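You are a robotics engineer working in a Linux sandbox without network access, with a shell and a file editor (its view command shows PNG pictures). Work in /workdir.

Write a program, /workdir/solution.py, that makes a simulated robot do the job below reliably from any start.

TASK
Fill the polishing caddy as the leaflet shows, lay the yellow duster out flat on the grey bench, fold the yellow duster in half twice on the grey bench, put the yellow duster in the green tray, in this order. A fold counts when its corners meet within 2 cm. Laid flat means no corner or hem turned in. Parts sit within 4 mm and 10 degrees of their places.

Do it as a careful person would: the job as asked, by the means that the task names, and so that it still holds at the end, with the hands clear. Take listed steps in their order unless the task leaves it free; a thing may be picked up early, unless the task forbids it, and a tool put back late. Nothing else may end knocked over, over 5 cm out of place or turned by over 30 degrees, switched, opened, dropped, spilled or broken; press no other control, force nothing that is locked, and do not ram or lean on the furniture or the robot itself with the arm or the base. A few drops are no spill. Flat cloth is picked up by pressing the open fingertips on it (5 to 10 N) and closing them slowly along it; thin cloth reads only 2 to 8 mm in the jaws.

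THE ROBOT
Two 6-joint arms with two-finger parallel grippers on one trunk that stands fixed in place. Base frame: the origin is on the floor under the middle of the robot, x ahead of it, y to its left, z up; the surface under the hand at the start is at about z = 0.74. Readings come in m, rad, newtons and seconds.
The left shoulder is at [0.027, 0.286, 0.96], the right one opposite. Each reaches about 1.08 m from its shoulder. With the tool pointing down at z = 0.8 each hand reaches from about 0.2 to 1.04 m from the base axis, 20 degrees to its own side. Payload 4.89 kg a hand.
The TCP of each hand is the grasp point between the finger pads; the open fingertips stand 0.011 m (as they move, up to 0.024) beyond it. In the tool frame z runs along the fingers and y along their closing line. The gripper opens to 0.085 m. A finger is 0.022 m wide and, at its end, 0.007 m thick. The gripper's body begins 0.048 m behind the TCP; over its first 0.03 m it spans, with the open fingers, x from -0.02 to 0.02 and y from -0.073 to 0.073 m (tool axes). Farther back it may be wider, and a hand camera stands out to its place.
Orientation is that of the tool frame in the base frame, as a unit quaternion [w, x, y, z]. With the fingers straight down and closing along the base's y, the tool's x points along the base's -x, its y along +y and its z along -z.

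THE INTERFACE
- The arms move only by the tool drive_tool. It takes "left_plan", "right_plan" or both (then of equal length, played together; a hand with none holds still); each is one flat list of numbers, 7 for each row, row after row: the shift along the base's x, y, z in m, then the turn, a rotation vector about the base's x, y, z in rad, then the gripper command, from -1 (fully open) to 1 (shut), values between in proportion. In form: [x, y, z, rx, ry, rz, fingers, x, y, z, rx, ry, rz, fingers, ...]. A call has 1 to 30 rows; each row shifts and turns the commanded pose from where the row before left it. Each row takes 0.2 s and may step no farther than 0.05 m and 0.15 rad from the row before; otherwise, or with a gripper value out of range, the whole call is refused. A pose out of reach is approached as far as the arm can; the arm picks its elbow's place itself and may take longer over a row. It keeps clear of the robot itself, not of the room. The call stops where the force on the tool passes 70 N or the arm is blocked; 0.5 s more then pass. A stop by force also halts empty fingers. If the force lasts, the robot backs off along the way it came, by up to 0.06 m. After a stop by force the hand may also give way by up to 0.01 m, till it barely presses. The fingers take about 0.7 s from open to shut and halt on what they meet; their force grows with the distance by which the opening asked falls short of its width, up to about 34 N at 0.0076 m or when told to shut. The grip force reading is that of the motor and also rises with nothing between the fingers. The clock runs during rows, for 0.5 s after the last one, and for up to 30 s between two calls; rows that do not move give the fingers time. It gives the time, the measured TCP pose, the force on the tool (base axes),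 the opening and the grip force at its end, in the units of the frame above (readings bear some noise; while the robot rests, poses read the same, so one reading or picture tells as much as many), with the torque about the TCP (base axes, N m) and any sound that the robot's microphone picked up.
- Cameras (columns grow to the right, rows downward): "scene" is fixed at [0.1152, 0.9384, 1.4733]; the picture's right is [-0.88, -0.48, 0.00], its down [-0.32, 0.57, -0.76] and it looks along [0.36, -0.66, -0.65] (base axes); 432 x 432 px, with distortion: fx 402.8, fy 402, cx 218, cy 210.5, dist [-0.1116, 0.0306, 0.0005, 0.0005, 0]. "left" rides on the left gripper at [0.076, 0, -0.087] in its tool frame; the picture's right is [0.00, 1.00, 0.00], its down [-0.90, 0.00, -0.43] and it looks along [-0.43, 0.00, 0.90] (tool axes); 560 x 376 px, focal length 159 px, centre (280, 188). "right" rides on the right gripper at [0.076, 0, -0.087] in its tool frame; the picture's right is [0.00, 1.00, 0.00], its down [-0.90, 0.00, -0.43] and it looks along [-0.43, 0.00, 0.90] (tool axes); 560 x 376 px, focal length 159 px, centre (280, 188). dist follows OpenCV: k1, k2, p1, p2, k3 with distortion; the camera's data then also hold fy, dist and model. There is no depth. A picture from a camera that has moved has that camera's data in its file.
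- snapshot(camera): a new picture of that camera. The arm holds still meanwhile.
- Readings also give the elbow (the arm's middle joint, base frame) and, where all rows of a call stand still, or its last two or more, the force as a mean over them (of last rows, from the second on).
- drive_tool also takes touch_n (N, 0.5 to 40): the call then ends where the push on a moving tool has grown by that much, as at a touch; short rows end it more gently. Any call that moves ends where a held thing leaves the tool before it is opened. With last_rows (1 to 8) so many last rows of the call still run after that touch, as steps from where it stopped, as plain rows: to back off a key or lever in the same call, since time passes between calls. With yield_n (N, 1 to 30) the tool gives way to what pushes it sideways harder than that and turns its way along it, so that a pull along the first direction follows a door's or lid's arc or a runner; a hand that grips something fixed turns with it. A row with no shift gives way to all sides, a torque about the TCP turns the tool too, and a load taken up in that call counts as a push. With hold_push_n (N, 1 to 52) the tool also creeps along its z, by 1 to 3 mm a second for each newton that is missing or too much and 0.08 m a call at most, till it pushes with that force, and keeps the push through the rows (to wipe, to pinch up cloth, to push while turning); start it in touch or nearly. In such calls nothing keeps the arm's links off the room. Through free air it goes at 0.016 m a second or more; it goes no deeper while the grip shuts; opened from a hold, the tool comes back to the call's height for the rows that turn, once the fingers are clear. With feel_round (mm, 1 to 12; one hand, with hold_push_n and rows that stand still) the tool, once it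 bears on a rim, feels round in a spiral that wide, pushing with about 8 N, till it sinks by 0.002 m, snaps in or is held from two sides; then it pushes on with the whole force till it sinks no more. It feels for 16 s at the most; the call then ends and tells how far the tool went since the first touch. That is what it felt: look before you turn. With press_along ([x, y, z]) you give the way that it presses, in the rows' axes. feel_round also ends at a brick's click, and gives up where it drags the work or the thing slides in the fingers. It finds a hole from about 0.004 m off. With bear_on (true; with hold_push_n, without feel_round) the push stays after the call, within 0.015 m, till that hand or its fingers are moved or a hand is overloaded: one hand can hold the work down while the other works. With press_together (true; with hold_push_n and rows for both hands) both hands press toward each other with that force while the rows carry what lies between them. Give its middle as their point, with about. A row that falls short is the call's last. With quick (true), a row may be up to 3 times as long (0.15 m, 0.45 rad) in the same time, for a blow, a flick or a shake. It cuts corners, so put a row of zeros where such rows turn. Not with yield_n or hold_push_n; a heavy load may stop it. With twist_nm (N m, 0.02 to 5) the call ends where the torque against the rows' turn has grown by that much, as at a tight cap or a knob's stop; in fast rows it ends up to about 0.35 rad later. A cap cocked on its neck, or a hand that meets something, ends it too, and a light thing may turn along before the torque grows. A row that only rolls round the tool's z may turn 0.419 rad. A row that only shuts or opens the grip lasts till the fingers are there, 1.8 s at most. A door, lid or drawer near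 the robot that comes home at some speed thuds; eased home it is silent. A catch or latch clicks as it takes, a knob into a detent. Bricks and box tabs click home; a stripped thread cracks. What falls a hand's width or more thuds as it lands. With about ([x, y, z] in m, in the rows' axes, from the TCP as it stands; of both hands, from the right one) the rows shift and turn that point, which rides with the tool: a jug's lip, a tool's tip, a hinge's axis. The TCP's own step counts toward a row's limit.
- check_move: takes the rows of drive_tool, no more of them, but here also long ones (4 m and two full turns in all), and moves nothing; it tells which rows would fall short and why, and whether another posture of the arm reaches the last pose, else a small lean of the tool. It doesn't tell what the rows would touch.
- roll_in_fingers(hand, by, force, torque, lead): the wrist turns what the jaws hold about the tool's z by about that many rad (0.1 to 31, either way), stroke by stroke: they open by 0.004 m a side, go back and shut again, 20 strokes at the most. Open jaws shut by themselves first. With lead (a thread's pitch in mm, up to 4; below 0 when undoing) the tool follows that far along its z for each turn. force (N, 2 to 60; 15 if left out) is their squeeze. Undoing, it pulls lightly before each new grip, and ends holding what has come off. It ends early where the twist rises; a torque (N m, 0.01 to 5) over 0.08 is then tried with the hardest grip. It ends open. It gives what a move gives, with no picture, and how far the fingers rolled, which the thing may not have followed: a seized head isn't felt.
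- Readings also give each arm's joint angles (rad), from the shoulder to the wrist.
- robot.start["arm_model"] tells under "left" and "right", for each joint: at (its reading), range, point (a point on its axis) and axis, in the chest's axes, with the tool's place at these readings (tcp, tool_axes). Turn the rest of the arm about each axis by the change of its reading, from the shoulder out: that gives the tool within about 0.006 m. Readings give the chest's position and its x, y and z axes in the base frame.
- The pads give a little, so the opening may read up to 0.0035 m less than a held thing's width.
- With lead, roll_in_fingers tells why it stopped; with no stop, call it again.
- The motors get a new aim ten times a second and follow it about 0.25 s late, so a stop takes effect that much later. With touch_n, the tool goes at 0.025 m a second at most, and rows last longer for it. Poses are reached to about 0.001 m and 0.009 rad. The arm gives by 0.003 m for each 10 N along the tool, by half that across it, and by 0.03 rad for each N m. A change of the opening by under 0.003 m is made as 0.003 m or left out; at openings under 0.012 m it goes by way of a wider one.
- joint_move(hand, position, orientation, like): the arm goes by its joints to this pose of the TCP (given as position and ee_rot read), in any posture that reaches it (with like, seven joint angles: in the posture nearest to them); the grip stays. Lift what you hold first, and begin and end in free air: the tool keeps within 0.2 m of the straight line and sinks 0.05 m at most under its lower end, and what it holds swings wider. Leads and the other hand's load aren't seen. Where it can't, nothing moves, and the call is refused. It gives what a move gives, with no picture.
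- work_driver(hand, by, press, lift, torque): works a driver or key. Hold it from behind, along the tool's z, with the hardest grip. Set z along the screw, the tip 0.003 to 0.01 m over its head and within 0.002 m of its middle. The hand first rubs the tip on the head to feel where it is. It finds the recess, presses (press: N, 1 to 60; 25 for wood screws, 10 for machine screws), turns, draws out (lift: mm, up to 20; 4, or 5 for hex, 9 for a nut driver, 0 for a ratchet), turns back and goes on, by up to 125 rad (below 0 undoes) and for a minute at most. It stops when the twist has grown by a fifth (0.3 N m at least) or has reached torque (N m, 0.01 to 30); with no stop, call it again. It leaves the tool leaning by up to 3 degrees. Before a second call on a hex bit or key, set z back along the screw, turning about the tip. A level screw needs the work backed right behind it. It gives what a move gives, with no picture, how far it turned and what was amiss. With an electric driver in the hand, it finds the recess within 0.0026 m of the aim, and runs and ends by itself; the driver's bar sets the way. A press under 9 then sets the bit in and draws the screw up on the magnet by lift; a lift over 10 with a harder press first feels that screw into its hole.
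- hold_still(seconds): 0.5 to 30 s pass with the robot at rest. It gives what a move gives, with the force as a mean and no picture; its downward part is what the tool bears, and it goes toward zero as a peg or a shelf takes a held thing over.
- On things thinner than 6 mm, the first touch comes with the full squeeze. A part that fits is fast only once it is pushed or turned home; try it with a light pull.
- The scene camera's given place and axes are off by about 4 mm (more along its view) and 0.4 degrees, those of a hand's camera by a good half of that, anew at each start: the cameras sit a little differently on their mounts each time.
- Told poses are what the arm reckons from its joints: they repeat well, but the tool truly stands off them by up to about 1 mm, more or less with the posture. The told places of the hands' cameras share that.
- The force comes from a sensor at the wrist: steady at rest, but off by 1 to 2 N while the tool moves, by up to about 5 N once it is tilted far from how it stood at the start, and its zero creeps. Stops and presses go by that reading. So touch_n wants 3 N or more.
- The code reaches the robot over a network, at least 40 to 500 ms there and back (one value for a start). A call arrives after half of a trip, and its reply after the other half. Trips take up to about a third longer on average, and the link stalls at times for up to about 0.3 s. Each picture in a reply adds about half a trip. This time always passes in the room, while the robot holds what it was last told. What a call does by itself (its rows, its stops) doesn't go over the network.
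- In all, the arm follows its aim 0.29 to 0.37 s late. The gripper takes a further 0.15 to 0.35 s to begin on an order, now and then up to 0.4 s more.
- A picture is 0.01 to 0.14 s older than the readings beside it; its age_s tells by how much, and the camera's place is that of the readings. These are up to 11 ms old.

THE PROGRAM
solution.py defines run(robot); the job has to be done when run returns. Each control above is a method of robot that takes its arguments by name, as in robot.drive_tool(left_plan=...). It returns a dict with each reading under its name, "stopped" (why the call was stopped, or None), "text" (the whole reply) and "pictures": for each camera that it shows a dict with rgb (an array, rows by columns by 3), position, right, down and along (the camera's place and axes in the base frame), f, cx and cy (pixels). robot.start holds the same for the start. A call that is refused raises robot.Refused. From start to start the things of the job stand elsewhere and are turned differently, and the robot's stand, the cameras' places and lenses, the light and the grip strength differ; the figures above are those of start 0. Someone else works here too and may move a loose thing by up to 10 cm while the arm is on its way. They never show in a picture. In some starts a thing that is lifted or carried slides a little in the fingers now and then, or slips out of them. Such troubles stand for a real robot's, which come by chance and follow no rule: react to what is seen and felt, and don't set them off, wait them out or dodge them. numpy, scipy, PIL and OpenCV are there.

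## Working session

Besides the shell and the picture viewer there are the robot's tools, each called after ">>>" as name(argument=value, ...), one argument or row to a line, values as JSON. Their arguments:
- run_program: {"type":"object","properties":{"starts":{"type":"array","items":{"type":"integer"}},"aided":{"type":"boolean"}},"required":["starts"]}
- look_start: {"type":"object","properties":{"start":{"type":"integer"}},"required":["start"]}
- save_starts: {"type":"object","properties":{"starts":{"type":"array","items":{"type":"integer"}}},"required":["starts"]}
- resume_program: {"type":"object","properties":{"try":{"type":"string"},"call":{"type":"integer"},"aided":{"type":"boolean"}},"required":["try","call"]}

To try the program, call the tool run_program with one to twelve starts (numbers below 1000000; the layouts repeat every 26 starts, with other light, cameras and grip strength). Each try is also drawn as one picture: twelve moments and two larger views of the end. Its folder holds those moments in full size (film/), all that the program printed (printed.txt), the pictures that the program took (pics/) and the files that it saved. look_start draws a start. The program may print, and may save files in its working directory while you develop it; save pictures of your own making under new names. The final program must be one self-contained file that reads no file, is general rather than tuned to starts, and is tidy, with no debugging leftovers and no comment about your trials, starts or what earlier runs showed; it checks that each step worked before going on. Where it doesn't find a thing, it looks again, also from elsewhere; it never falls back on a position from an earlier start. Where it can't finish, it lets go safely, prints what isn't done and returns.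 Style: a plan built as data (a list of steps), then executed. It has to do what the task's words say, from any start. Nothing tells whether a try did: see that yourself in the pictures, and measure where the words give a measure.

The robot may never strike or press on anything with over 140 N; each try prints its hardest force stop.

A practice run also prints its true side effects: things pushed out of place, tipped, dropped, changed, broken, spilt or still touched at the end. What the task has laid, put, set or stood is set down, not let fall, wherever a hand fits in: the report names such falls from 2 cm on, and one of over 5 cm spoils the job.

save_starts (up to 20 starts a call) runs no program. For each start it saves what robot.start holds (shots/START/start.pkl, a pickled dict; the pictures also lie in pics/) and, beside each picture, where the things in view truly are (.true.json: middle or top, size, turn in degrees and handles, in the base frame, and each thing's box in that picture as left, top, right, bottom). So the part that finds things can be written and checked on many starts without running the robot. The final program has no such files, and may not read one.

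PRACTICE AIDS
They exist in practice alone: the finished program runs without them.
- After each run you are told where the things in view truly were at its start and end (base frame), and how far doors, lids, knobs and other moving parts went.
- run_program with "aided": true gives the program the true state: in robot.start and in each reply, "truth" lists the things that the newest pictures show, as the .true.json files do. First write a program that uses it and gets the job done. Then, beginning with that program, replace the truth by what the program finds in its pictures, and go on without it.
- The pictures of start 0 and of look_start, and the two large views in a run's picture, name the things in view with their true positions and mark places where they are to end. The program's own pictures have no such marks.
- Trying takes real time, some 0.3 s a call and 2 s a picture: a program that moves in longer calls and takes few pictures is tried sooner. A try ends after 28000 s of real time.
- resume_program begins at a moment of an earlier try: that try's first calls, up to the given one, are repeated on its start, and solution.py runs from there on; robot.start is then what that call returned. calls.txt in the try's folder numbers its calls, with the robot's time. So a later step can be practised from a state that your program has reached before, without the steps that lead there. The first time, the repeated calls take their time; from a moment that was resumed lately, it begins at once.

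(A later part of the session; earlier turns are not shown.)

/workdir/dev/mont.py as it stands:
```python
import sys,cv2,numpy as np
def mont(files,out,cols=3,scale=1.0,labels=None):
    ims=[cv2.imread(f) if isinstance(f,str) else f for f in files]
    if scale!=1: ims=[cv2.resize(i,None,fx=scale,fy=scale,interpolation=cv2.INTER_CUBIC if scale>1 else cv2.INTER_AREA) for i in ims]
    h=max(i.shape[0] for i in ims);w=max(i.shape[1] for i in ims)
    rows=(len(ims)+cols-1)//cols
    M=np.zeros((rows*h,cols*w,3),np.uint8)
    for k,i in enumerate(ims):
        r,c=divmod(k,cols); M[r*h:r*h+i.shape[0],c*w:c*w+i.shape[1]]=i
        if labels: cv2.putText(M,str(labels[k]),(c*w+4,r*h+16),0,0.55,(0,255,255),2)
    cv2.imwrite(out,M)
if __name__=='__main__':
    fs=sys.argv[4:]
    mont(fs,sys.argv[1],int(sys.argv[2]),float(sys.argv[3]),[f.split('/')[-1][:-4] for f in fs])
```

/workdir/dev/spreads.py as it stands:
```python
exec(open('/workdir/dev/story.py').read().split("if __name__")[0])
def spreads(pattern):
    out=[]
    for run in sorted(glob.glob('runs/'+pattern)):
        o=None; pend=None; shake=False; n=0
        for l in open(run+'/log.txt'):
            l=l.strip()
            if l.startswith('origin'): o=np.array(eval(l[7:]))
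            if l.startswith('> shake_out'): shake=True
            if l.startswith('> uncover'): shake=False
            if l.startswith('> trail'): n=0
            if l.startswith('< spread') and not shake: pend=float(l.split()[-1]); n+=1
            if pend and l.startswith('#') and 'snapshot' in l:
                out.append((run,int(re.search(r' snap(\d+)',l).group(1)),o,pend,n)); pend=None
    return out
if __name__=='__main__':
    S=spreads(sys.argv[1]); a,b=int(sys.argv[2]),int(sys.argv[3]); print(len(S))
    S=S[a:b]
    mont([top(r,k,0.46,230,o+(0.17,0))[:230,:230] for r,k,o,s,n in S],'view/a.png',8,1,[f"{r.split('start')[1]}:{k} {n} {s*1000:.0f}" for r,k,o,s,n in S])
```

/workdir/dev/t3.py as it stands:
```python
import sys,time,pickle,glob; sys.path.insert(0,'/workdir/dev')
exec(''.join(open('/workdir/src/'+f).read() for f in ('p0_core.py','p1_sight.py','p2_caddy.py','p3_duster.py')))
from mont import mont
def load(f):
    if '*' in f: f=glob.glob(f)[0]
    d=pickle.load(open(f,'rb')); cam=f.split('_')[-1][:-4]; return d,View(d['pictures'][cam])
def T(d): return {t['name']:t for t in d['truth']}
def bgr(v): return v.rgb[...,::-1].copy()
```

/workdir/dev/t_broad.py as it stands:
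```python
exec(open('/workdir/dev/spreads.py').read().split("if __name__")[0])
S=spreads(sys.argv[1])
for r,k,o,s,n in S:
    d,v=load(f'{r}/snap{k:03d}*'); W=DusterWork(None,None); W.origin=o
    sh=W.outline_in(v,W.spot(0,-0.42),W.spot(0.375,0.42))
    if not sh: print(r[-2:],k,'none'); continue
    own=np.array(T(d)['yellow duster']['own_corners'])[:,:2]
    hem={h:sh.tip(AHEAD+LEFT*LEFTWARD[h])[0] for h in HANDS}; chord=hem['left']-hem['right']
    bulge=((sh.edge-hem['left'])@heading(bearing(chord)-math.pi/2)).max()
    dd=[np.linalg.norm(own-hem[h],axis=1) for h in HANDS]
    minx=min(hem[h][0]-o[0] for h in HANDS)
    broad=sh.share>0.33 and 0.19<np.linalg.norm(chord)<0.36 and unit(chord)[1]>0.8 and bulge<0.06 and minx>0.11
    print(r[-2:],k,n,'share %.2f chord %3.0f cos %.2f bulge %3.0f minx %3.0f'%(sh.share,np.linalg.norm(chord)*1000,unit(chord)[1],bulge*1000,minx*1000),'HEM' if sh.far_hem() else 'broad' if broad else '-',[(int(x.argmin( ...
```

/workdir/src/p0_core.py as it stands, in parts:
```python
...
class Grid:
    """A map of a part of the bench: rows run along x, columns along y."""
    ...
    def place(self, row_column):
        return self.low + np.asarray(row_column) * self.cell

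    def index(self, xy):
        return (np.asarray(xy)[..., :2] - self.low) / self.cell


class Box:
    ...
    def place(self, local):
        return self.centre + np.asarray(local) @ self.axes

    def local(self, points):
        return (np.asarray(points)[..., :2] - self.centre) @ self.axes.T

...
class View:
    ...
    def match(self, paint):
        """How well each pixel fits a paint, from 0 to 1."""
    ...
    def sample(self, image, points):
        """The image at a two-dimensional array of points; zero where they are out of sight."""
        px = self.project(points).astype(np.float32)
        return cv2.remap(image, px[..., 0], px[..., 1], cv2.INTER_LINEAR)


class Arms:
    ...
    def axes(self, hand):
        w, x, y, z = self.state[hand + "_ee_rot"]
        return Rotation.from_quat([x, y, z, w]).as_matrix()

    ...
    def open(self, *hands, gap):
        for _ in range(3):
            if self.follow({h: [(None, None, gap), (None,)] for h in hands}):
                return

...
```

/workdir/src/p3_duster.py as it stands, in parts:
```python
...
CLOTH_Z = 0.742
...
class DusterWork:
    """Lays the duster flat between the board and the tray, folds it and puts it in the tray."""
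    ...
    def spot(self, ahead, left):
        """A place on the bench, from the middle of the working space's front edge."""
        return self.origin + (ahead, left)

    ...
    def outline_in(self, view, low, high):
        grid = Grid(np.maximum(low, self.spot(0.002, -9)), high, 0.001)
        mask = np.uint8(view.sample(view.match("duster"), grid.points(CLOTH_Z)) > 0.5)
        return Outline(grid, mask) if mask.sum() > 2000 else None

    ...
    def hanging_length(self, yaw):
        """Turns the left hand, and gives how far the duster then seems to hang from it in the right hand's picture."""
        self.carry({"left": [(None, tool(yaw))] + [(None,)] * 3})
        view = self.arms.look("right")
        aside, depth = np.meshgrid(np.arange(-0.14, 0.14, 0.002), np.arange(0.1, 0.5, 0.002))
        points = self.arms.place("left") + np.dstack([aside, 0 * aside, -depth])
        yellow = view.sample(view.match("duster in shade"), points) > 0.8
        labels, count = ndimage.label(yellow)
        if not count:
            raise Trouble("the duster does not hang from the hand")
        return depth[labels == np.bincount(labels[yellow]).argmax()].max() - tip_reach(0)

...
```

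```bash
cd /workdir; sed -i '1s/.*/exec(open("\/workdir\/dev\/spreads.py").read().rsplit("if __name__",1)[0])/' dev/t_broad.py; python dev/t_broad.py '065_*'; python dev/spreads.py '065_*' 0 48; python dev/story.py 0 '065_*' | cut -c1-1500
```

```text
26 78 1 share 0.23 chord 291 cos 1.00 bulge  75 minx  54 - [(0, 2), (2, 35)] apex 143 1
26 80 2 share 0.52 chord 261 cos 0.96 bulge  35 minx 175 broad [(0, 3), (1, 16)] apex 245 3
26 82 3 share 0.27 chord 264 cos 0.97 bulge  54 minx  55 - [(0, 9), (2, 27)] apex 142 29
26 97 1 share 0.51 chord 289 cos 0.84 bulge  34 minx  55 - [(2, 25), (1, 33)] apex 218 20
26 99 2 share 0.49 chord 289 cos 0.94 bulge  35 minx 142 broad [(2, 4), (3, 7)] apex 244 75
26 101 3 share 0.27 chord 188 cos 1.00 bulge  18 minx 131 - [(3, 65), (1, 30)] apex 151 30
26 120 1 share 0.45 chord 400 cos 1.00 bulge 163 minx  39 - [(0, 39), (2, 2)] apex 209 14
26 122 2 share 0.58 chord 304 cos 1.00 bulge  16 minx 185 HEM [(0, 4), (3, 15)] apex 206 32
32 89 1 share 0.47 chord 297 cos 0.88 bulge  28 minx  56 - [(3, 6), (0, 12)] apex 198 14
32 102 1 share 0.38 chord 279 cos 0.82 bulge   7 minx  48 - [(3, 10), (0, 10)] apex 211 5
32 104 2 share 0.67 chord 306 cos 1.00 bulge   5 minx 217 HEM [(2, 5), (1, 4)] apex 231 10
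32 128 1 share 0.45 chord 295 cos 0.76 bulge   5 minx  23 - [(0, 15), (3, 7)] apex 215 6
32 131 2 share 0.28 chord 330 cos 0.79 bulge   7 minx  26 - [(0, 4), (2, 28)] apex 231 3
32 133 3 share 0.18 chord 383 cos 1.00 bulge  50 minx  40 - [(0, 2), (2, 20)] apex 91 96
32 152 1 share 0.34 chord 261 cos 0.87 bulge  12 minx  45 - [(1, 9), (2, 17)] apex 175 5
32 154 2 share 0.70 chord 303 cos 1.00 bulge   6 minx 227 HEM [(0, 7), (3, 4)] apex 235 133
35 161 1 share 0.40 chord 165 cos 0.82 bulge   4 minx 112 - [(2, 9), (1, 63)] apex 209 7
35 163 2 share 0.59 chord 300 cos 1.00 bulge   9 minx 191 HEM [(3, 2), (0, 6)] apex 211 18
35 190 1 share 0.33 chord 148 cos 0.94 bulge   4 minx 138 - [(2, 52), (0, 8)] apex 188 6
35 192 2 share 0.51 chord 294 cos 1.00 bulge   2 minx 171 broad [(1, 7), (2, 5)] apex 201 12
35 194 3 share 0.53 chord 196 cos 0.95 bulge   8 minx 183 broad [(1, 7), (0, 107)] apex 248 7
35 203 1 share 0.46 chord 327 cos 0.97 bulge 129 minx  46 - [(2, 132), (3, 2)] apex 226 8
35 205 2 share 0.67 chord 307 cos 1.00 bulge   9 minx 211 HEM [(1, 7), (2, 6)] apex 242 19
37 81 1 share 0.39 chord 159 cos 0.80 bulge   9 minx 109 - [(2, 3), (1, 85)] apex 206 3
37 83 2 share 0.63 chord 297 cos 1.00 bulge   4 minx 213 HEM [(3, 5), (0, 6)] apex 219 15
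39 128 1 share 0.39 chord 252 cos 0.79 bulge   4 minx  48 - [(2, 4), (1, 41)] apex 203 3
39 130 2 share 0.61 chord 308 cos 0.99 bulge   6 minx 190 HEM [(3, 2), (0, 2)] apex 229 6
41 90 1 share 0.50 chord 157 cos 0.81 bulge   6 minx 144 - [(2, 55), (0, 7)] apex 238 7
41 92 2 share 0.58 chord 246 cos 1.00 bulge   1 minx 209 HEM [(3, 7), (2, 5)] apex 231 2
41 124 1 share 0.39 chord 282 cos 0.91 bulge  39 minx  46 - [(1, 41), (2, 5)] apex 179 5
41 126 2 share 0.45 chord 226 cos 1.00 bulge   1 minx 205 broad [(0, 8), (3, 8)] apex 217 3
41 128 3 share 0.39 chord 211 cos 0.96 bulge   6 minx 140 broad [(0, 6), (1, 85)] apex 198 6
41 136 1 share 0.39 chord 373 cos 0.99 bulge 165 minx   5 - [(0, 7), (2, 49)] apex 194 2
41 138 2 share 0.57 chord 288 cos 0.96 bulge  22 minx 158 broad [(0, 1), (3, 24)] apex 243 46
41 151 1 share 0.35 chord 384 cos 1.00 bulge 138 minx  32 - [(2, 4), (0, 31)] apex 179 4
41 153 2 share 0.22 chord 300 cos 0.82 bulge  14 minx  44 - [(2, 1), (0, 27)] apex 219 13
41 155 3 share 0.28 chord 406 cos 1.00 bulge 116 minx  47 - [(2, 5), (0, 2)] apex 163 6
41 163 1 share 0.38 chord 351 cos 1.00 bulge 144 minx  40 - [(1, 11), (3, 22)] apex 189 5
43 89 1 share 0.20 chord 220 cos 0.94 bulge  50 minx  29 - [(0, 2), (1, 5)] apex 128 79
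43 91 2 share 0.37 chord 239 cos 0.83 bulge   6 minx  56 - [(2, 9), (3, 34)] apex 192 5
43 93 3 share 0.54 chord 303 cos 1.00 bulge   6 minx 182 broad [(1, 3), (0, 7)] apex 205 8
45 83 1 share 0.38 chord 258 cos 0.84 bulge   7 minx  50 - [(2, 11), (3, 2)] apex 192 8
45 85 2 share 0.64 chord 307 cos 1.00 bulge   9 minx 199 HEM [(1, 6), (0, 4)] apex 226 9
47 83 1 share 0.41 chord 389 cos 1.00 bulge 149 minx  36 - [(2, 23), (0, 7)] apex 197 4
47 85 2 share 0.48 chord 258 cos 1.00 bulge   6 minx 186 broad [(2, 5), (1, 17)] apex 208 22
47 87 3 share 0.46 chord 255 cos 1.00 bulge  25 minx 147 broad [(2, 5), (3, 44)] apex 177 129
47 103 none
47 117 1 share 0.38 chord 275 cos 0.78 bulge  20 minx  21 - [(1, 8), (0, 6)] apex 195 3
47 119 2 share 0.23 chord 247 cos 0.76 bulge  13 minx  41 - [(1, 2), (3, 19)] apex 202 5
47 121 3 share 0.16 chord 363 cos 1.00 bulge  11 minx  54 - [(1, 7), (3, 14)] apex 66 35
47 134 1 share 0.22 chord 332 cos 0.99 bulge 105 minx  12 - [(2, 5), (0, 51)] apex 134 2
47 136 2 share 0.50 chord 296 cos 1.00 bulge   8 minx 173 broad [(2, 6), (1, 0)] apex 198 70
47 138 3 share 0.53 chord 284 cos 1.00 bulge  15 minx 190 broad [(2, 11), (3, 17)] apex 207 74
48 92 1 share 0.43 chord 298 cos 0.96 bulge 106 minx  48 - [(0, 90), (3, 5)] apex 216 4
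48 94 2 share 0.71 chord 309 cos 1.00 bulge   5 minx 226 HEM [(1, 3), (0, 5)] apex 236 11
49 94 1 share 0.53 chord 146 cos 0.77 bulge   7 minx 152 - [(3, 92), (1, 5)] apex 247 2
49 96 2 share 0.71 chord 297 cos 1.00 bulge   7 minx 236 HEM [(0, 4), (3, 2)] apex 245 45
49 138 1 share 0.38 chord 381 cos 1.00 bulge 133 minx  54 - [(2, 8), (0, 20)] apex 194 3
49 140 2 share 0.43 chord 329 cos 0.82 bulge  34 minx  49 - [(2, 4), (0, 18)] apex 236 3
49 142 3 share 0.30 chord 394 cos 1.00 bulge 125 minx  38 - [(2, 3), (0, 16)] apex 170 3
49 150 1 share 0.02 chord 114 cos 0.91 bulge  10 minx   3 - [(0, 43), (3, 2)] apex 52 6
49 163 1 share 0.36 chord 108 cos 1.00 bulge  14 minx 155 - [(1, 4), (3, 52)] apex 171 32
49 165 2 share 0.40 chord 180 cos 1.00 bulge   6 minx 188 - [(2, 3), (1, 68)] apex 196 74
49 167 3 share 0.29 chord 295 cos 0.96 bulge  45 minx  56 - [(2, 1), (0, 36)] apex 140 86
49 180 1 share 0.32 chord 315 cos 0.98 bulge 105 minx  32 - [(0, 1), (2, 64)] apex 172 2
51 77 1 share 0.47 chord 300 cos 1.00 bulge 137 minx  81 - [(1, 89), (3, 37)] apex 222 6
51 79 2 share 0.52 chord 228 cos 1.00 bulge  21 minx 196 broad [(1, 5), (0, 64)] apex 219 101
51 81 3 share 0.42 chord 298 cos 1.00 bulge   5 minx 131 broad [(1, 6), (2, 11)] apex 147 25
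51 100 1 share 0.17 chord 264 cos 1.00 bulge  27 minx  58 - [(2, 8), (1, 42)] apex 89 73
51 119 1 share 0.24 chord 251 cos 0.95 bulge   7 minx  53 - [(3, 7), (2, 9)] apex 133 6
51 121 2 share 0.61 chord 276 cos 0.98 bulge  16 minx 175 HEM [(0, 5), (1, 17)] apex 232 10
51 145 1 share 0.27 chord 320 cos 1.00 bulge  98 minx  52 - [(1, 47), (3, 25)] apex 154 5
51 147 2 share 0.41 chord 264 cos 0.93 bulge  22 minx  84 - [(1, 15), (0, 2)] apex 187 24
51 149 3 share 0.30 chord 296 cos 0.96 bulge  37 minx  56 - [(2, 6), (3, 27)] apex 136 7
51 163 1 share 0.18 chord 270 cos 0.99 bulge  14 minx  45 - [(2, 6), (3, 45)] apex 86 7
75
065_start26 |SLIDE_TRAY (069:0.26) |UNCOVER_HEM (070:0.26) pinch False 0.0012 (071:0.29) pinch 0.0028 H=0.243 H=0.277 H=0.269 H=0.233 H=0.263 (077:0.29) pinch 0.0028 0.0024 S=0.239 (078:0.3) (079:0.3) pinch 0.0024 0.0024 S=0.251 (080:0.56) (081:0.56) pinch 0.0024 0.0024 S=0.244 (082:0.3) (083:0.3) pinch False 0.0012 0.0024 (084:0.3) pinch 0.0024 0.0024 H=0.197 H=0.205 H=0.201 H=0.177 H=0.213 (090:0.2) pinch 0.002 H=0.345 H=0.355 H=0.371 H=0.395 H=0.397 (096:0.24) pinch 0.0016 0.004 S=0.332 (097:0.56) (098:0.56) pinch 0.0024 0.0036 S=0.186 (099:0.53) (100:0.53) pinch 0.0024 0.0036 S=0.270 (101:0.29) (102:0.3) pinch 0.0024 0.0036 H=0.231 H=0.235 H=0.237 H=0.237 H=0.245 (108:0.27) pinch 0.002 !! lay_flat  no hem came free |LET_GO (112:0.22) |UNCOVER_HEM (113:0.22) pinch 0.002 H=0.341 H=0.333 H=0.355 H=0.331 H=0.377 (119:0.33) pinch 0.002 0.0024 S=0.360 (120:0.5) (121:0.5) pinch 0.002 0.0024 S=0.233 (122:0.63) (123:0.63) |SHAKE_OUT pinch 0.0024 0.0024 S=0.291 (124:0.71) (125:1.0) (126:1.0) (127:1.0) (128:1.0) |SHAKE_OUT pinch 0.0024 0.0024 S=0.290 (129:0.76) (130:1.0) (131:1.0) (132:1.0) (133:1.0) (134:1.0) (135:1.0) (136:1.0) |SHAKE_OUT pinch 0.0024 0.0024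 S=0.288 (137:0.71) (138:1.0) (139:1.0) (140:1.0) (141:1.0) |SHAKE_OUT pinch 0.0024 0.0024 S=0.288 (142:0.79) (143:1.0) (144:1.0) (145:1.0) (146:1.0) (147:1.0) (148:1.0) (149:1.0) |SHAKE_OUT pinch 0.0024 0.0024 S=0.287 

065_start32 |SLIDE_TRAY (081:0.2) |UNCOVER_HEM (082:0.2) pinch 0.0023 H=0.347 H=0.341 H=0.335 H=0.309 H=0.335 (088:0.29) pinch 0.0023 0.0036 S=0.332 (089:0.58) (090:0.58) pinch 0.0016 0.0032 !! spread  the duster slipped out of the fingers !! lay_flat  the duster slipped out of the fingers |LET_GO (094:0.2) |UNCOVER_HEM (095:0.2) pinch 0.0023 H=0.357 H=0.375 H=0.405 H=0.397 H=0.385 (101:0.26) pinch 0.0023 0.0023 S=0.393 (102:0.41) (103:0.41) pinch 0.0023 0.002 S=0.267 (104:0.69) (105:0.7) |SHAKE_OUT pinch 0.0023 0.0023 S=0.288 (106:0.78) (107:1.0) (108:1.0) (109:1.0) (110:1.0) (111:1.0) (112:1.0) |FOLD_ONCE (113:1.0) pinch 0.0023 0.0023 (114:0.52) |FOLD_AGAIN (115:0.52) pinch 0.0036 (116:0.25) !! fold_again  the second fold is not even |LET_GO (120:0.25) |UNCOVER_HEM (121:0.25) pinch 0.002 H=0.343 H=0.395 H=0.407 H=0.431 H=0.399 (127:0.24) pinch 0.002 0.0032 S=0.399 (128:0.47) (129:0.47) pinch False 0.0 0.0029 (130:0.49) pinch 0.0032 0.0029 S=0.246 (131:0.34) (132:0.34) pinch 0.0036 0.0029 S=0.388 (133:0.22) (134:0.22) pinch 0.0016 0.0029 H=0.201 H=0.203 H=0.205 H=0.199 H=0.217 (140:0.26) pinch 0.0016 !! hanging_length  the duster slipped out of the fingers !! trail  the duster slipped out of the fingers !! lay_flat  the duster slipped out of the fingers |LET_GO (144:0.24) |UNCOVER_HEM (145:0.24) pinch 0.0036 H=0.315 H=0.341 H=0.333 H=0.279 H=0.321 (151:0.26) pinch 0.0032 0.0023 S=0.323 (152:0.42) (153:0.42) pinch 0.0023 0.002 S=0.281 (154:0.72) (155:0.72) |SHAKE_OUT pinch 0.

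065_start35 [STOP w 3 (right hand): it sank and bears again, or is held fr] [STOP w 2 (right hand): the held thing left the tool; the comm] |LET_GO STEEL WOOL [STOP w 4 (right hand): the held thing left the tool; the comm] !! insert  stopped in row 4 (right hand): the held thing left the tool; the commanded pose is now the measured one !! advance  stopped in row 4 (right hand): the held thing left the tool; the commanded pose is now the measured one |LET_GO RED POT !! check  the steel wool is not in its pocket |SLIDE_TRAY (153:0.33) |UNCOVER_HEM (154:0.33) pinch 0.0024 H=0.381 H=0.363 H=0.341 H=0.339 H=0.359 (160:0.35) pinch 0.0024 0.0024 S=0.368 (161:0.49) (162:0.49) pinch 0.0024 0.0024 S=0.243 (163:0.7) (164:0.74) |SHAKE_OUT pinch 0.0024 0.0024 S=0.285 (165:0.76) (166:1.0) (167:1.0) (168:1.0) (169:1.0) (170:1.0) (171:1.0) (172:1.0) |FOLD_ONCE (173:1.0) pinch 0.0024 0.0024 (174:0.51) |FOLD_AGAIN (175:0.51) pinch 0.004 (176:0.26) (177:0.26) (178:0.26) !! straighten  the corners do not meet |LET_GO (182:0.26) |UNCOVER_HEM (183:0.26) pinch 0.0024 H=0.291 H=0.289 H=0.299 H=0.311 H=0.291 (189:0.28) pinch 0.0024 0.0109 S=0.292 (190:0.39) (191:0.39) pinch 0.0024 0.0104 S=0.214 (192:0.62) (193:0.62) pinch 0.0024 0.0104 S=0.254 (194:0.56) (195:0.56) pinch False 0.0 0.0104 (196:0.54) pinch 0.0112 0.0104 H=0.335 H=0.363 H=0.327 H=0.341 H=0.329 (202:0.33) pinch 0.0032 0.0024 S=0.404 (203:0.5) (204:0.5) pinch 0.0024 0.0024 S=0.283 (205:0.71) (206:0.72) |SHAKE_OUT pinch 0.0024 0.0024 S=0.

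065_start37 (073:0.2) |UNCOVER_HEM (074:0.2) pinch 0.0019 H=0.359 H=0.371 H=0.375 H=0.361 H=0.365 (080:0.27) pinch 0.0019 0.0026 S=0.394 (081:0.43) (082:0.43) pinch 0.0026 0.0026 S=0.282 (083:0.68) (084:0.7) |SHAKE_OUT pinch 0.0026 0.0026 S=0.286 (085:0.78) (086:1.0) (087:1.0) (088:1.0) (089:1.0) (090:1.0) (091:1.0) |FOLD_ONCE (092:1.0) pinch 0.0026 0.0026 (093:0.53) |FOLD_AGAIN (094:0.53) pinch 0.0035 (095:0.26) (096:0.26) (097:0.26) |PUT_IN_TRAY (100:0.26) (103:0.26) (106:0.26) 

065_start39 [STOP w 3 (right hand): the held thing left the tool; the comm] !! insert  stopped in row 3 (right hand): the held thing left the tool; the commanded pose is now the measured one !! advance  stopped in row 3 (right hand): the held thing left the tool; the commanded pose is now the measured one |LET_GO RED POT !! check  the cream pot is not in its pocket (120:0.21) |UNCOVER_HEM (121:0.21) pinch 0.004 H=0.337 H=0.359 H=0.317 H=0.265 H=0.315 (127:0.32) pinch 0.0032 0.0025 S=0.328 (128:0.43) (129:0.43) pinch 0.0025 0.0025 S=0.248 (130:0.66) (131:0.68) |SHAKE_OUT pinch 0.0025 0.0025 S=0.287 (132:0.76) (133:1.0) (134:1.0) (135:1.0) (136:1.0) (137:1.0) (138:1.0) |FOLD_ONCE (139:1.0) pinch 0.0025 0.0025 (140:0.51) |FOLD_AGAIN (141:0.51) pinch 0.0043 (142:0.27) (143:0.27) (144:0.26) |PUT_IN_TRAY (147:0.26) (150:0.26) (153:0.26) 

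065_start41 !! insert  it did not sink into its pocket !! advance  it did not sink into its pocket |LET_GO CREAM POT |SLIDE_TRAY (082:0.26) |UNCOVER_HEM (083:0.26) pinch 0.0032 H=0.333 H=0.349 H=0.351 H=0.203 H=0.325 (089:0.39) pinch 0.0032 0.0026 S=0.329 (090:0.54) (091:0.54) pinch 0.0026 0.0026 S=0.234 (092:0.64) (093:0.67) |SHAKE_OUT pinch 0.0026 0.0026 S=0.250 (094:0.74) (095:1.0) (096:1.0) (097:1.0) (098:1.0) (099:1.0) (100:1.0) |FOLD_ONCE (101:1.0) pinch 0.0026 0.0026 (102:0.53) |FOLD_AGAIN (103:0.53) pinch 0.0035 (104:0.25) (105:0.25) (106:0.26) !! straighten  the corners do not meet |LET_GO (110:0.26) |UNCOVER_HEM (111:0.26) pinch 0.0032 H=0.213 H=0.207 H=0.201 H=0.213 H=0.205 (117:0.23) pinch 0.0026 H=0.339 H=0.323 H=0.369 H=0.395 H=0.379 (123:0.3) pinch 0.0026 0.0026 S=0.357 (124:0.43) (125:0.43) pinch 0.0026 0.0026 S=0.187 (126:0.48) (127:0.48) pinch 0.0032 0.0026 S=0.206 (128:0.46) (129:0.46) pinch 0.0026 0.0026 H=0.367 H=0.357 H=0.367 H=0.425 H=0.421 (135:0.27) pinch 0.0026 0.0029 S=0.326 (136:0.44) (137:0.44) pinch 0.0026 0.0026 S=0.196 (138:0.66) (139:0.66) pinch 0.0013 0.0026 !! spread  the duster slipped out of the fingers !! lay_flat  the duster slipped out of the fingers |LET_GO (143:0.21) |UNCOVER_HEM (144:0.21) pinch 0.0035 H=0.319 H=0.313 H=0.303 H=0.341 H=0.291 (150:0.26) pinch 0.0035 0.0019 S=0.333 (151:0.38) (152:0.38) pinch 0.0019 0.0019 S=0.249 (153:0.26) (154:0.26) pinch 0.0029 0.0019 S=0.385 (155:0.31) (156:0.31) pinch 0.0026 0.0019 H=0.357 H=0.34

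065_start43 |SLIDE_TRAY (081:0.23) |UNCOVER_HEM (082:0.23) pinch 0.0044 H=0.323 H=0.327 H=0.323 H=0.361 H=0.273 (088:0.37) pinch 0.0044 0.0024 S=0.339 (089:0.27) (090:0.27) pinch 0.0024 0.0024 S=0.324 (091:0.47) (092:0.47) pinch 0.0024 0.0024 S=0.249 (093:0.6) (094:0.6) pinch 0.0024 0.0024 !! lay_flat  the right hand fell short of its aim |LET_GO !! let_go  the right hand fell short of its aim !! find_space  the right hand fell short of its aim |LET_GO !! let_go  the right hand fell short of its aim !! find_space  the right hand fell short of its aim |LET_GO !! let_go  the right hand fell short of its aim !! find_space  the right hand fell short of its aim |LET_GO !! let_go  the right hand fell short of its aim !! find_space  the right hand fell short of its aim |LET_GO !! let_go  the right hand fell short of its aim !! find_space  the right hand fell short of its aim |LET_GO !! let_go  the right hand fell short of its aim !! find_space  the right hand fell short of its aim |LET_GO !! let_go  the right hand fell short of its aim !! find_space  the right hand fell short of its aim |LET_GO !! let_go  the right hand fell short of its aim |SLIDE_TRAY 

065_start45 |SLIDE_TRAY (075:0.2) |UNCOVER_HEM (076:0.2) pinch 0.0046 H=0.307 H=0.305 H=0.293 H=0.351 H=0.325 (082:0.35) pinch 0.0038 0.0024 S=0.336 (083:0.44) (084:0.44) pinch 0.0028 0.0024 S=0.275 (085:0.71) (086:0.72) |SHAKE_OUT pinch 0.0024 0.0024 S=0.291 (087:0.77) (088:1.0) (089:1.0) (090:1.0) (091:1.0) (092:1.0) (093:1.0) |FOLD_ONCE (094:1.0) pinch 0.0024 0.0024 (095:0.53) |FOLD_AGAIN (096:0.53) pinch 0.0038 (097:0.26) (098:0.26) (099:0.26) |PUT_IN_TRAY (102:0.26) (105:0.25) |SLIDE_TRAY (112:0.26) 

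065_start47 |SLIDE_TRAY (075:0.21) |UNCOVER_HEM (076:0.21) pinch 0.0025 H=0.315 H=0.293 H=0.337 H=0.327 H=0.323 (082:0.29) pinch 0.0025 0.0015 S=0.337 (083:0.43) (084:0.43) pinch 0.0025 0.0015 S=0.216 (085:0.54) (086:0.54) pinch 0.0047 0.0015 S=0.239 (087:0.52) (088:0.52) pinch False 0.0 0.0015 (089:0.52) pinch False 0.0009 0.0015 (090:0.5) pinch 0.0043 0.0015 H=0.233 H=0.241 H=0.243 H=0.253 H=0.251 (096:0.36) pinch 0.0025 H=0.299 H=0.315 H=0.331 H=0.361 H=0.305 (102:0.33) pinch 0.0025 0.0025 S=0.296 !! outline  the duster was not found !! lay_flat  the duster was not found |LET_GO (109:0.3) |UNCOVER_HEM (110:0.3) pinch 0.0025 H=0.377 H=0.369 H=0.353 H=0.371 H=0.371 (116:0.29) pinch 0.0025 0.0025 S=0.390 (117:0.41) (118:0.41) pinch 0.0043 0.0025 S=0.189 (119:0.29) (120:0.29) pinch 0.0025 0.0025 S=0.387 (121:0.21) (122:0.21) !! take_tip  the corner lies too near the other hand !! lay_flat  the corner lies too near the other hand |LET_GO (126:0.19) |UNCOVER_HEM (127:0.19) pinch 0.0025 H=0.331 H=0.341 H=0.357 H=0.369 H=0.357 (133:0.27) pinch 0.0025 0.0025 S=0.294 (134:0.27) (135:0.27) pinch 0.0019 0.0025 S=0.225 (136:0.56) (137:0.56) pinch 0.0025 0.0025 S=0.204 (138:0.58) (139:0.58) pinch 0.0019 0.0025 !! lay_flat  the right hand fell short of its aim |LET_GO !! let_go  the right hand fell short of its aim !! find_space  the right hand fell short of its aim |LET_GO !! let_go  the right hand fell short of its aim !! find_space  the right hand fell short of its aim |LET_GO !! let_

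065_start48 |SLIDE_TRAY (084:0.49) |UNCOVER_HEM (085:0.49) pinch 0.012 H=0.337 H=0.351 H=0.349 H=0.383 H=0.361 (091:0.3) pinch 0.0036 0.0028 S=0.354 (092:0.48) (093:0.48) pinch 0.0024 0.0024 S=0.277 (094:0.76) (095:0.78) |SHAKE_OUT pinch 0.0024 0.0024 S=0.290 (096:0.78) (097:1.0) (098:1.0) (099:1.0) (100:1.0) (101:1.0) (102:1.0) |FOLD_ONCE (103:1.0) pinch 0.0024 0.0024 (104:0.53) |FOLD_AGAIN (105:0.53) pinch 0.004 (106:0.26) (107:0.26) (108:0.26) |PUT_IN_TRAY (111:0.26) (114:0.25) |SLIDE_TRAY (121:0.26) 

065_start49 !! take  the fingers did not close on it !! advance  the fingers did not close on it |LET_GO STEEL WOOL |SLIDE_TRAY (086:0.2) |UNCOVER_HEM (087:0.2) pinch 0.0024 H=0.357 H=0.339 H=0.383 H=0.379 H=0.353 (093:0.3) pinch 0.002 0.0024 S=0.401 (094:0.56) (095:0.56) pinch 0.0024 0.0024 S=0.287 (096:0.74) (097:0.8) |SHAKE_OUT pinch 0.0024 0.0024 S=0.285 (098:0.76) (099:1.0) (100:1.0) (101:1.0) (102:1.0) (103:1.0) (104:1.0) |FOLD_ONCE (105:1.0) pinch 0.0024 0.0024 (106:0.52) |FOLD_AGAIN (107:0.52) pinch 0.0032 (108:0.24) (109:0.24) (110:0.25) |PUT_IN_TRAY (113:0.25) (116:0.26) !! check_tray  the duster is not in the tray !! put_in_tray  the duster is not in the tray |LET_GO (120:0.26) (121:0.26) |UNCOVER_HEM (122:0.26) (123:0.26) pinch 0.002 H=0.383 H=0.389 H=0.391 [STOP w 8 (left hand): the held thing left the tool; the comma] !! hanging_length  stopped in row 8 (left hand): the held thing left the tool; the commanded pose is now the measured one !! trail  stopped in row 8 (left hand): the held thing left the tool; the commanded pose is now the measured one !! lay_flat  stopped in row 8 (left hand): the held thing left the tool; the commanded pose is now the measured one |LET_GO (130:0.22) |UNCOVER_HEM (131:0.22) pinch 0.0015 H=0.357 H=0.361 H=0.353 H=0.377 H=0.377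 (137:0.29) pinch 0.0015 0.002 S=0.375 (138:0.4) (139:0.4) pinch 0.0024 0.002 S=0.289 (140:0.45) (141:0.45) pinch 0.0024 0.002 S=0.414 (142:0.33) (143:0.33) pinch 0.0024 0.002 H=0.307 H=0.303 H=0.329 H=0.357 H=

065_start51 |SLIDE_TRAY (069:0.23) |UNCOVER_HEM (070:0.23) pinch 0.0032 H=0.335 H=0.349 H=0.373 H=0.381 H=0.357 (076:0.42) pinch 0.0032 0.0025 S=0.400 (077:0.49) (078:0.49) pinch 0.0025 0.0025 S=0.245 (079:0.53) (080:0.53) pinch 0.0036 0.0025 S=0.249 (081:0.47) (082:0.47) !! take_tip  the corner lies too near the other hand !! lay_flat  the corner lies too near the other hand |LET_GO (086:0.2) |UNCOVER_HEM (087:0.2) pinch 0.0022 H=0.241 H=0.247 H=0.251 H=0.227 H=0.255 (093:0.33) pinch 0.0025 H=0.333 H=0.349 H=0.321 H=0.359 H=0.357 (099:0.33) pinch 0.0025 0.0025 S=0.373 (100:0.23) (101:0.23) !! take_tip  the corner lies too near the other hand !! lay_flat  the corner lies too near the other hand |LET_GO (105:0.21) |UNCOVER_HEM (106:0.21) pinch 0.0032 H=0.221 H=0.231 H=0.209 H=0.231 H=0.225 (112:0.23) pinch 0.0025 H=0.265 H=0.267 H=0.243 H=0.277 H=0.275 (118:0.31) pinch 0.0025 0.0025 S=0.263 (119:0.31) (120:0.31) pinch 0.0025 0.0025 S=0.278 (121:0.65) (122:0.67) |SHAKE_OUT pinch 0.0025 0.0025 S=0.270 (123:0.67) (124:0.97) (125:0.97) (126:0.97) (127:0.97) (128:0.97) (129:0.97) |FOLD_ONCE (130:0.97) pinch 0.0025 0.0025 (131:0.5) |FOLD_AGAIN (132:0.5) pinch 0.0072 (133:0.29) !! fold_again  the second fold is not even |LET_GO (137:0.29) |UNCOVER_HEM (138:0.29) pinch 0.0025 H=0.359 H=0.365 H=0.325 H=0.375 H=0.347 (144:0.35) pinch 0.0025 0.0025 S=0.343 (145:0.34) (146:0.34) pinch 0.0025 0.0025 S=0.288 (147:0.43) (148:0.43) pinch 0.0025 0.0025 S=0.379 (149:0.32) (150:0.32) pinch 0.003
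```

View /workdir/view/a.png

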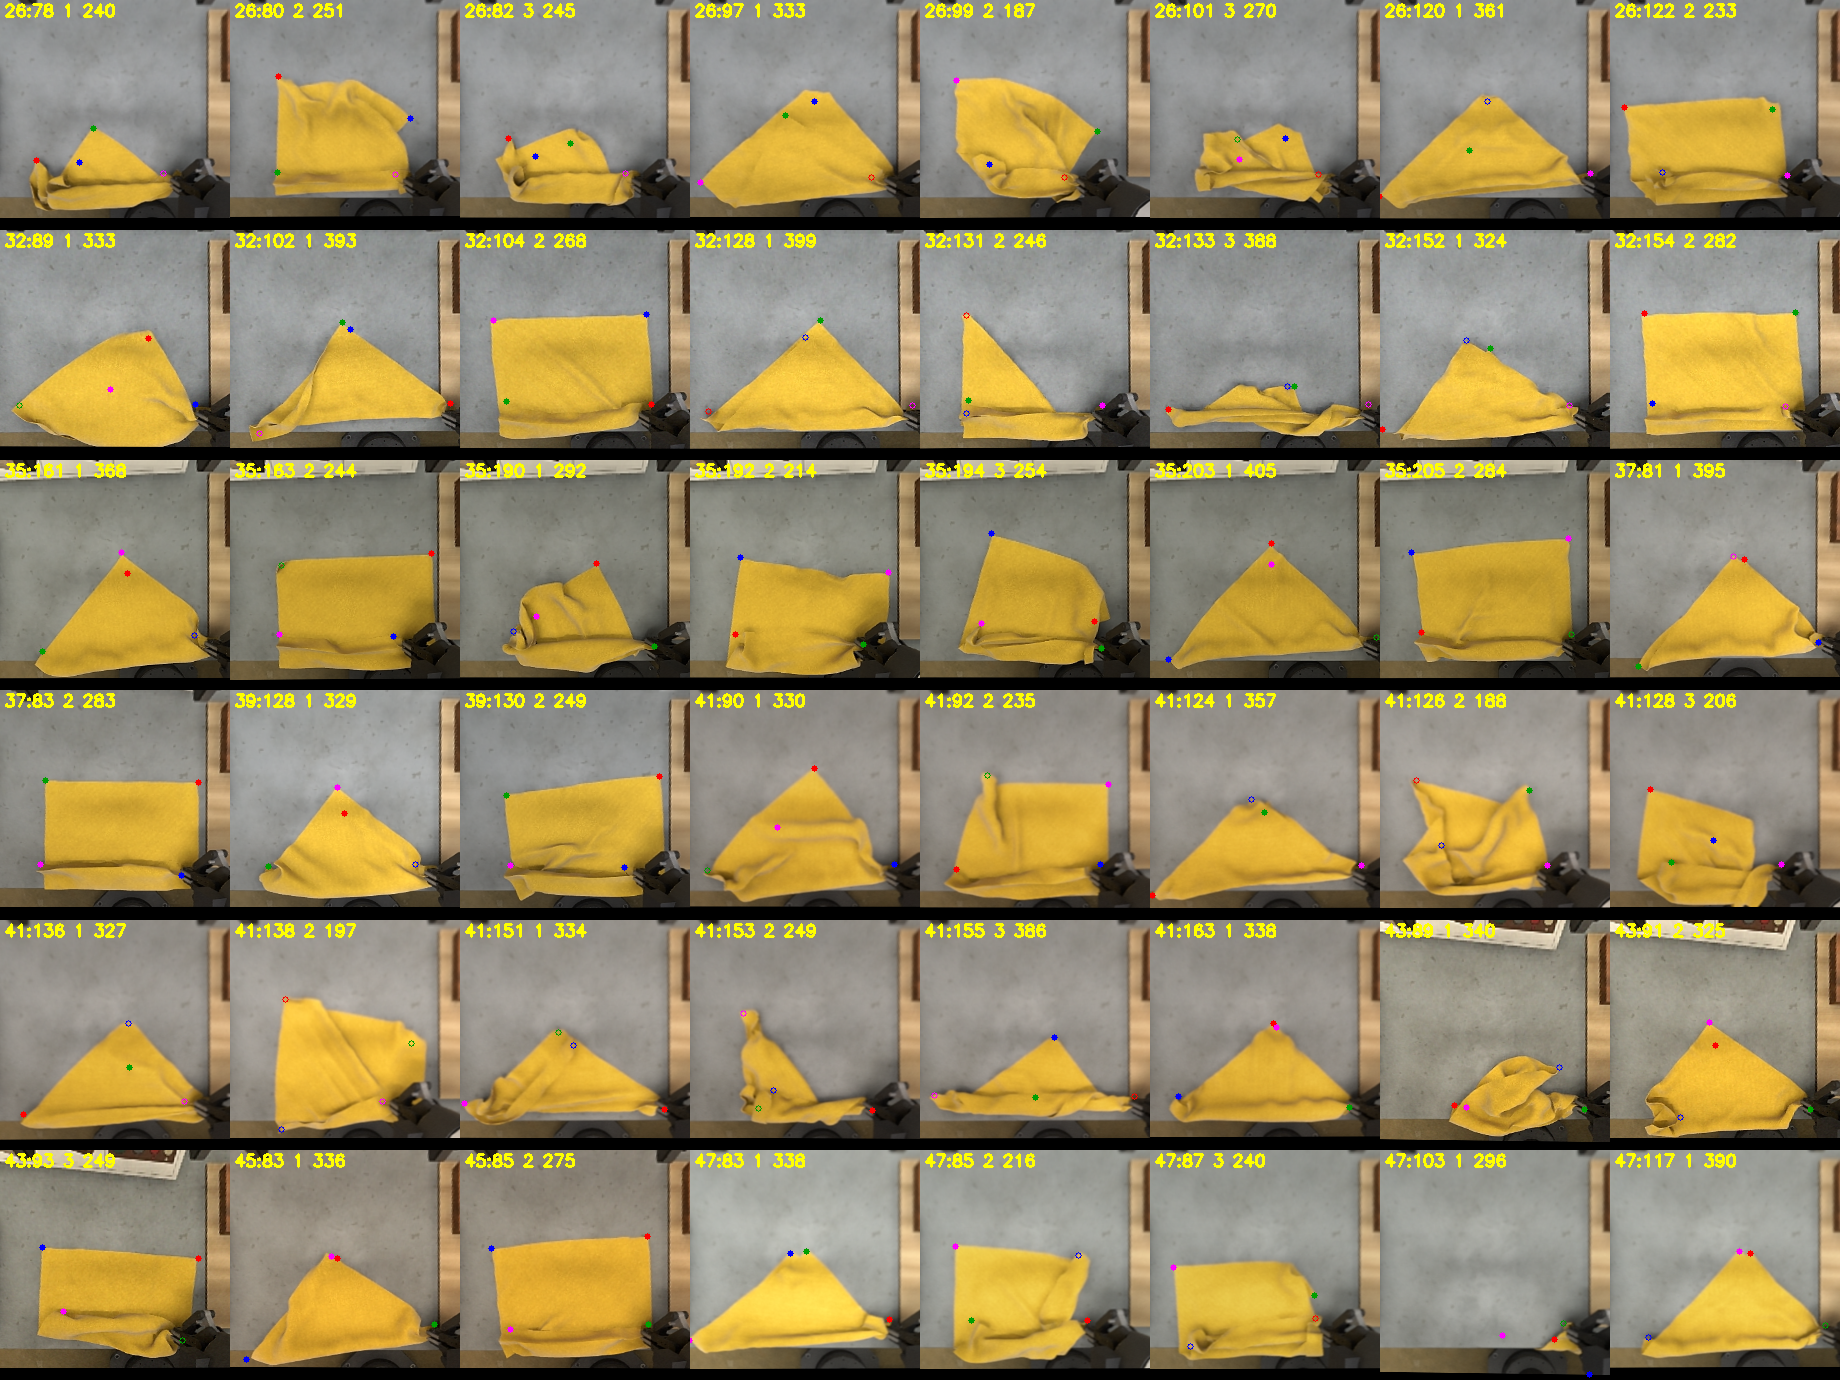

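```bash
cd /workdir; for r in 066 067 069 070; do echo == $r; cat runs/${r}_start11/printed.txt | cut -c1-170; ls runs/${r}_start11/*.pkl | xargs -n1 basename | tr '\n' ' '; echo; done; cat dev/v39.py
```

```text
== 066
a
F [ 1.5 -0.4  1.1] [1.  2.4 3.4] [585, 240, 739]
scooped xy 311 3d 311 [[-5, 152, 5], [-12, 155, 4], [8, -155, -7], [8, -153, 0]] tcp [67, -135, -38] top 0.782 gap 0.0048
mid xy 257 3d 282 [[-2, 126, 56], [-6, 129, 56], [4, -128, -60], [4, -126, -53]] tcp [64, -93, -79] top 0.875 gap 0.0048
start xy 14 3d 17 [[6, -6, 0], [6, 2, 7], [-6, 1, -5], [-5, 2, -3]] tcp [2, -101, -284] top 0.76 gap 0.0847
F [ 1.6 -0.9 -1. ] [ 0.8 -1.   1.5] [513, 64, 739]
tight xy 14 3d 15 [[7, -6, 1], [4, 2, 5], [-5, 1, -4], [-5, 2, -2]] tcp [154, -68, -44] top 0.774 gap 0.0011
Traceback (most recent call last):
  File "solution.py", line 1400, in run
    d.carry({h:[(at(p[:2]+0.01*way,0.79),),(at(p[:2]+0.08*T+0.01*way,0.8),leaning(closing_along(mid,0.95),mid,0.6)),(at(tray.place((-0.04,-0.2)),0.81),ax)]}); rel(robot,a
    ~~~~~~~^^^^^^^^^^^^^^^^^^^^^^^^^^^^^^^^^^^^^^^^^^^^^^^^^^^^^^^^^^^^^^^^^^^^^^^^^^^^^^^^^^^^^^^^^^^^^^^^^^^^^^^^^^^^^^^^^^^^^^^^^^^^^^^^^^^^^^^^^^^^^^^^^^
  File "solution.py", line 1056, in carry
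    self.arms.travel(paths, step=0.03)
    ~~~~~~~~~~~~~~~~^^^^^^^^^^^^^^^^^^
  File "solution.py", line 300, in travel
    raise Trouble(self.state["stopped"])
<run_path>.Trouble: stopped in row 14 (left hand): the held thing left the tool; the commanded pose is now the measured one
snap001_left.pkl snap002_scene.pkl snap003_left.pkl snap004_left.pkl snap005_scene.pkl snap006_scene.pkl 
== 067
b
F [0.9 0.3 1.1] [0.7 3.  3.7] [584, 240, 739]
scooped xy 311 3d 311 [[-5, 153, 6], [-11, 155, 3], [7, -155, -7], [7, -153, 0]] tcp [68, -136, -38] top 0.78 gap 0.0044
mid xy 261 3d 286 [[-6, 128, 59], [-11, 130, 56], [8, -130, -61], [8, -128, -55]] tcp [67, -95, -79] top 0.874 gap 0.004
start xy 10 3d 20 [[1, -6, -1], [-1, 5, 11], [0, 0, -8], [1, 2, -3]] tcp [5, -104, -282] top 0.763 gap 0.0851
F [ 1.5 -0.6 -1.3] [ 0.1 -0.7  1.3] [522, 70, 739]
tight xy 9 3d 15 [[1, -5, 0], [-1, 4, 7], [0, 0, -7], [1, 2, -1]] tcp [143, -77, -42] top 0.78 gap 0.0029
hang xy 66 3d 79 [[18, -13, 16], [36, -7, 22], [-27, 14, -21], [-28, 7, -17]] tcp [-17, -46, -184] top 0.935 gap 0.0029
in xy 67 3d 67 [[20, -29, 0], [22, -13, 3], [-20, 25, -3], [-23, 17, -2]] tcp [122, -62, -30] top 0.795 gap 0.0029
end xy 68 3d 68 [[20, -29, 1], [23, -13, 3], [-20, 26, -3], [-23, 18, -2]] tcp [-33, -59, -252] top 0.792 gap 0.0216
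snap001_left.pkl snap002_scene.pkl snap003_left.pkl snap004_left.pkl snap005_scene.pkl snap006_scene.pkl snap007_scene.pkl snap008_scene.pkl snap009_left.pkl snap010_scene.pkl 
== 069
0.85 0.018 [581, 98] [162, 318]
F [ 1.  -0.2  1.2] [-0.9  2.6  4.4] [583, 240, 739]
scooped xy 316 3d 316 shift [-15, 312] [[-20, 153, 2], [5, 159, -3], [7, -157, -3], [7, -155, 3]] tcp [71, -142, -45] top 0.785 gap 0.0024
tips [2, 120] 773
dragged xy 326 3d 326 shift [-8, 311] [[-21, 162, 4], [12, 149, -3], [1, -163, -3], [6, -148, 3]] tcp [75, -147, -44] top 0.784 gap 0.0024
mid xy 313 3d 313 shift [-8, 286] [[-21, 124, 86], [12, 162, -30], [1, -151, -30], [7, -135, -25]] tcp [74, -89, -109] top 0.872 gap 0.0024
down xy 190 3d 190 shift [-1, 106] [[-24, -22, 19], [23, 128, -9], [-2, -60, -9], [3, -45, -1]] tcp [76, 32, -27] top 0.779 gap 0.0024
folded xy 190 3d 190 shift [-4, 107] [[-30, -20, 22], [26, 127, -10], [0, -61, -10], [5, -46, -3]] tcp [3, -58, -280] top 0.776 gap 0.0847
[169, 233] [10, 63, 9, 17]
F [0.7 0.3 0.9] [0.7 4.5 7. ] [596, 194, 739]
tight xy 191 3d 191 shift [-6, 106] [[-31, -22, 23], [25, 128, -10], [1, -61, -10], [6, -46, -3]] tcp [63, -153, -38] top 0.78 gap 0.0015
end xy 177 3d 179 shift [-14, 97] [[-31, -27, 16], [16, 123, -17], [5, -54, 4], [8, -43, -2]] tcp [4, -63, -238] top 0.786 gap 0.0216
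[176, 236] [16, 60, 6, 18]
snap001_left.pkl snap002_scene.pkl snap003_scene.pkl snap004_left.pkl snap005_left.pkl snap006_left.pkl snap007_scene.pkl snap008_scene.pkl snap009_left.pkl snap010_scene.pkl 
== 070
-- 0.85 0.045 0.018 [581, 98] [162, 318] [3, -2, 0] [0, -2, -7]
F [ 1.  -0.2  1.2] [-0.9  2.6  4.4] [583, 240, 739]
gap 0.0024 tips [2, 120] 773
mid xy 316 3d 316 shift [-15, 290] [[-21, 121, 82], [5, 170, -30], [7, -146, -30], [7, -144, -23]] tcp [69, -84, -109] top 0.873 gap 0.0024
-- 0.3 0.045 0.01 [582, 107] [157, 325] [-19, 5, 1] [-2, -7, -6]
F [ 0.9 -0.3  1.5] [1.  2.2 2.8] [587, 259, 739]
gap 0.004 tips [4, 124] 759
mid xy 256 3d 280 shift [-14, 246] [[-5, 117, 62], [-8, 129, 53], [7, -127, -60], [8, -118, -54]] tcp [68, -95, -80] top 0.878 gap 0.004
-- 0.45 0.045 0.016 [582, 128] [159, 323] [-10, 8, 0] [-2, -9, -6]
F [0.7 0.1 1.8] [-0.1  2.6  2.8] [589, 273, 739]
gap 0.0035 tips [3, 117] 762
mid xy 261 3d 284 shift [-13, 250] [[-4, 118, 64], [-8, 131, 50], [6, -130, -60], [8, -120, -54]] tcp [64, -95, -79] top 0.881 gap 0.0035
-- 0.6 0.045 0.022 [582, 151] [159, 325] [-11, 7, 0] [-2, -10, -6]
F [-0.1  0.4  0.3] [-0.6  3.   3.7] [589, 291, 739]
gap 0.0035 tips [2, 114] 767
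mid xy 256 3d 281 shift [-7, 248] [[-7, 121, 66], [0, 127, 53], [2, -129, -62], [4, -119, -56]] tcp [66, -99, -77] top 0.875 gap 0.0035
-- [584, 172] [159, 324] [-11, 6, 1] [-2, -10, -6]
snap001_left.pkl snap002_left.pkl snap003_left.pkl snap004_left.pkl snap005_left.pkl snap006_left.pkl snap007_left.pkl snap008_left.pkl snap009_left.pkl 
exec(open('/workdir/dev/t3.py').read())
import sys
ims=[];lab=[]
for run in sys.argv[1:]:
    fs=sorted(glob.glob(f'runs/{run}/snap*'))
    for f in fs:
        d=pickle.load(open(f,'rb')); cam=f.split('_')[-1][:-4]; p=d['pictures'][cam]; im=np.asarray(p['rgb'])[...,::-1].copy()
        t=T(d)['yellow duster']; c=np.array(t['centre'])
        if cam=='scene':
            q=(c-p['position'])@np.array([p['right'],p['down'],p['along']]).T; u,v=(q[:2]/q[2]*p['f']+[p['cx'],p['cy']]).astype(int)
            im=cv2.resize(cv2.getRectSubPix(im,(130,130),(float(u),float(v)-10)),(300,300),interpolation=cv2.INTER_CUBIC)
        else:
            v=View(p); g=Grid(c[:2]-0.18,c[:2]+0.18,0.36/299); im=v.sample(im,g.points(0.745))[::-1,::-1].copy()
        ims.append(im); lab.append(run[:3]+' '+f.split('snap')[1][:3])
mont(ims,'view/a.png',5,1,lab)
```

```bash
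cd /workdir; cat > dev/t_mid.py <<'E'
exec(open('/workdir/dev/t3.py').read())
C=[('066',1,3),('067',1,3),('069',1,4),('070',1,2),('070',3,4),('070',5,6),('070',7,8)]
ims=[];lab=[]
for r,k0,k in C:
    W=DusterWork(None,None); W.origin=np.array([0.445,0.097])
    d,v=load(f'runs/{r}_start11/snap{k0:03d}*'); box=W.outline_in(v,W.spot(0,-0.42),W.spot(0.375,0.42)).box
    if r in('066','067','069'): box.centre=box.centre+box.axes[1]*0.051
    d,v=load(f'runs/{r}_start11/snap{k:03d}*')
    g=Grid((-0.16,-0.2),(0.16,0.22),0.001); P=np.dstack([box.place(g.xy),np.full(g.shape,CLOTH_Z)])
    im=v.sample(bgr(v),P); m=v.sample(v.match('duster in shade'),P)
    a,b=g.index((0.04,0.125)).round().astype(int),g.index((0.07,0.15)).round().astype(int)
    print(r,k,box.centre,box.size,'yellow',m[a[0]:b[0],a[1]:b[1]].mean().round(2),'cam',box.local(v.place).round(3),v.place[2])
    cv2.rectangle(im,(int(a[1]),int(a[0])),(int(b[1]),int(b[0])),(0,0,255),1)
    c0,c1=g.index(-box.size/2).round().astype(int),g.index(box.size/2).round().astype(int); cv2.rectangle(im,(int(c0[1]),int(c0[0])),(int(c1[1]),int(c1[0])),(255,0,0),1)
    ims.append(im[::-1,::-1].copy()); lab.append(f'{r}:{k}')
mont(ims,'view/a.png',4,1,lab)
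E
python dev/t_mid.py
```

```text
066 3 [0.58053363 0.14915289] [0.1615495  0.31779843] yellow 0.0 cam [-0.072  0.07 ] 0.9672
067 3 [0.58053284 0.14915314] [0.16155028 0.31779852] yellow 0.0 cam [-0.071  0.07 ] 0.9681
069 4 [0.58053363 0.14915289] [0.1615495  0.31779843] yellow 0.65 cam [-0.073  0.069] 0.9675
070 2 [0.58103967 0.0981554 ] [0.1615495  0.31779843] yellow 0.99 cam [-0.073  0.071] 0.9672
070 4 [0.58228552 0.10653203] [0.1574857  0.32497375] yellow 0.0 cam [-0.073  0.071] 0.9686
070 6 [0.58203918 0.12835953] [0.15862637 0.32257965] yellow 0.0 cam [-0.073  0.071] 0.9676
070 8 [0.58166089 0.15069279] [0.15856088 0.32479446] yellow 0.0 cam [-0.073  0.07 ] 0.9673
```

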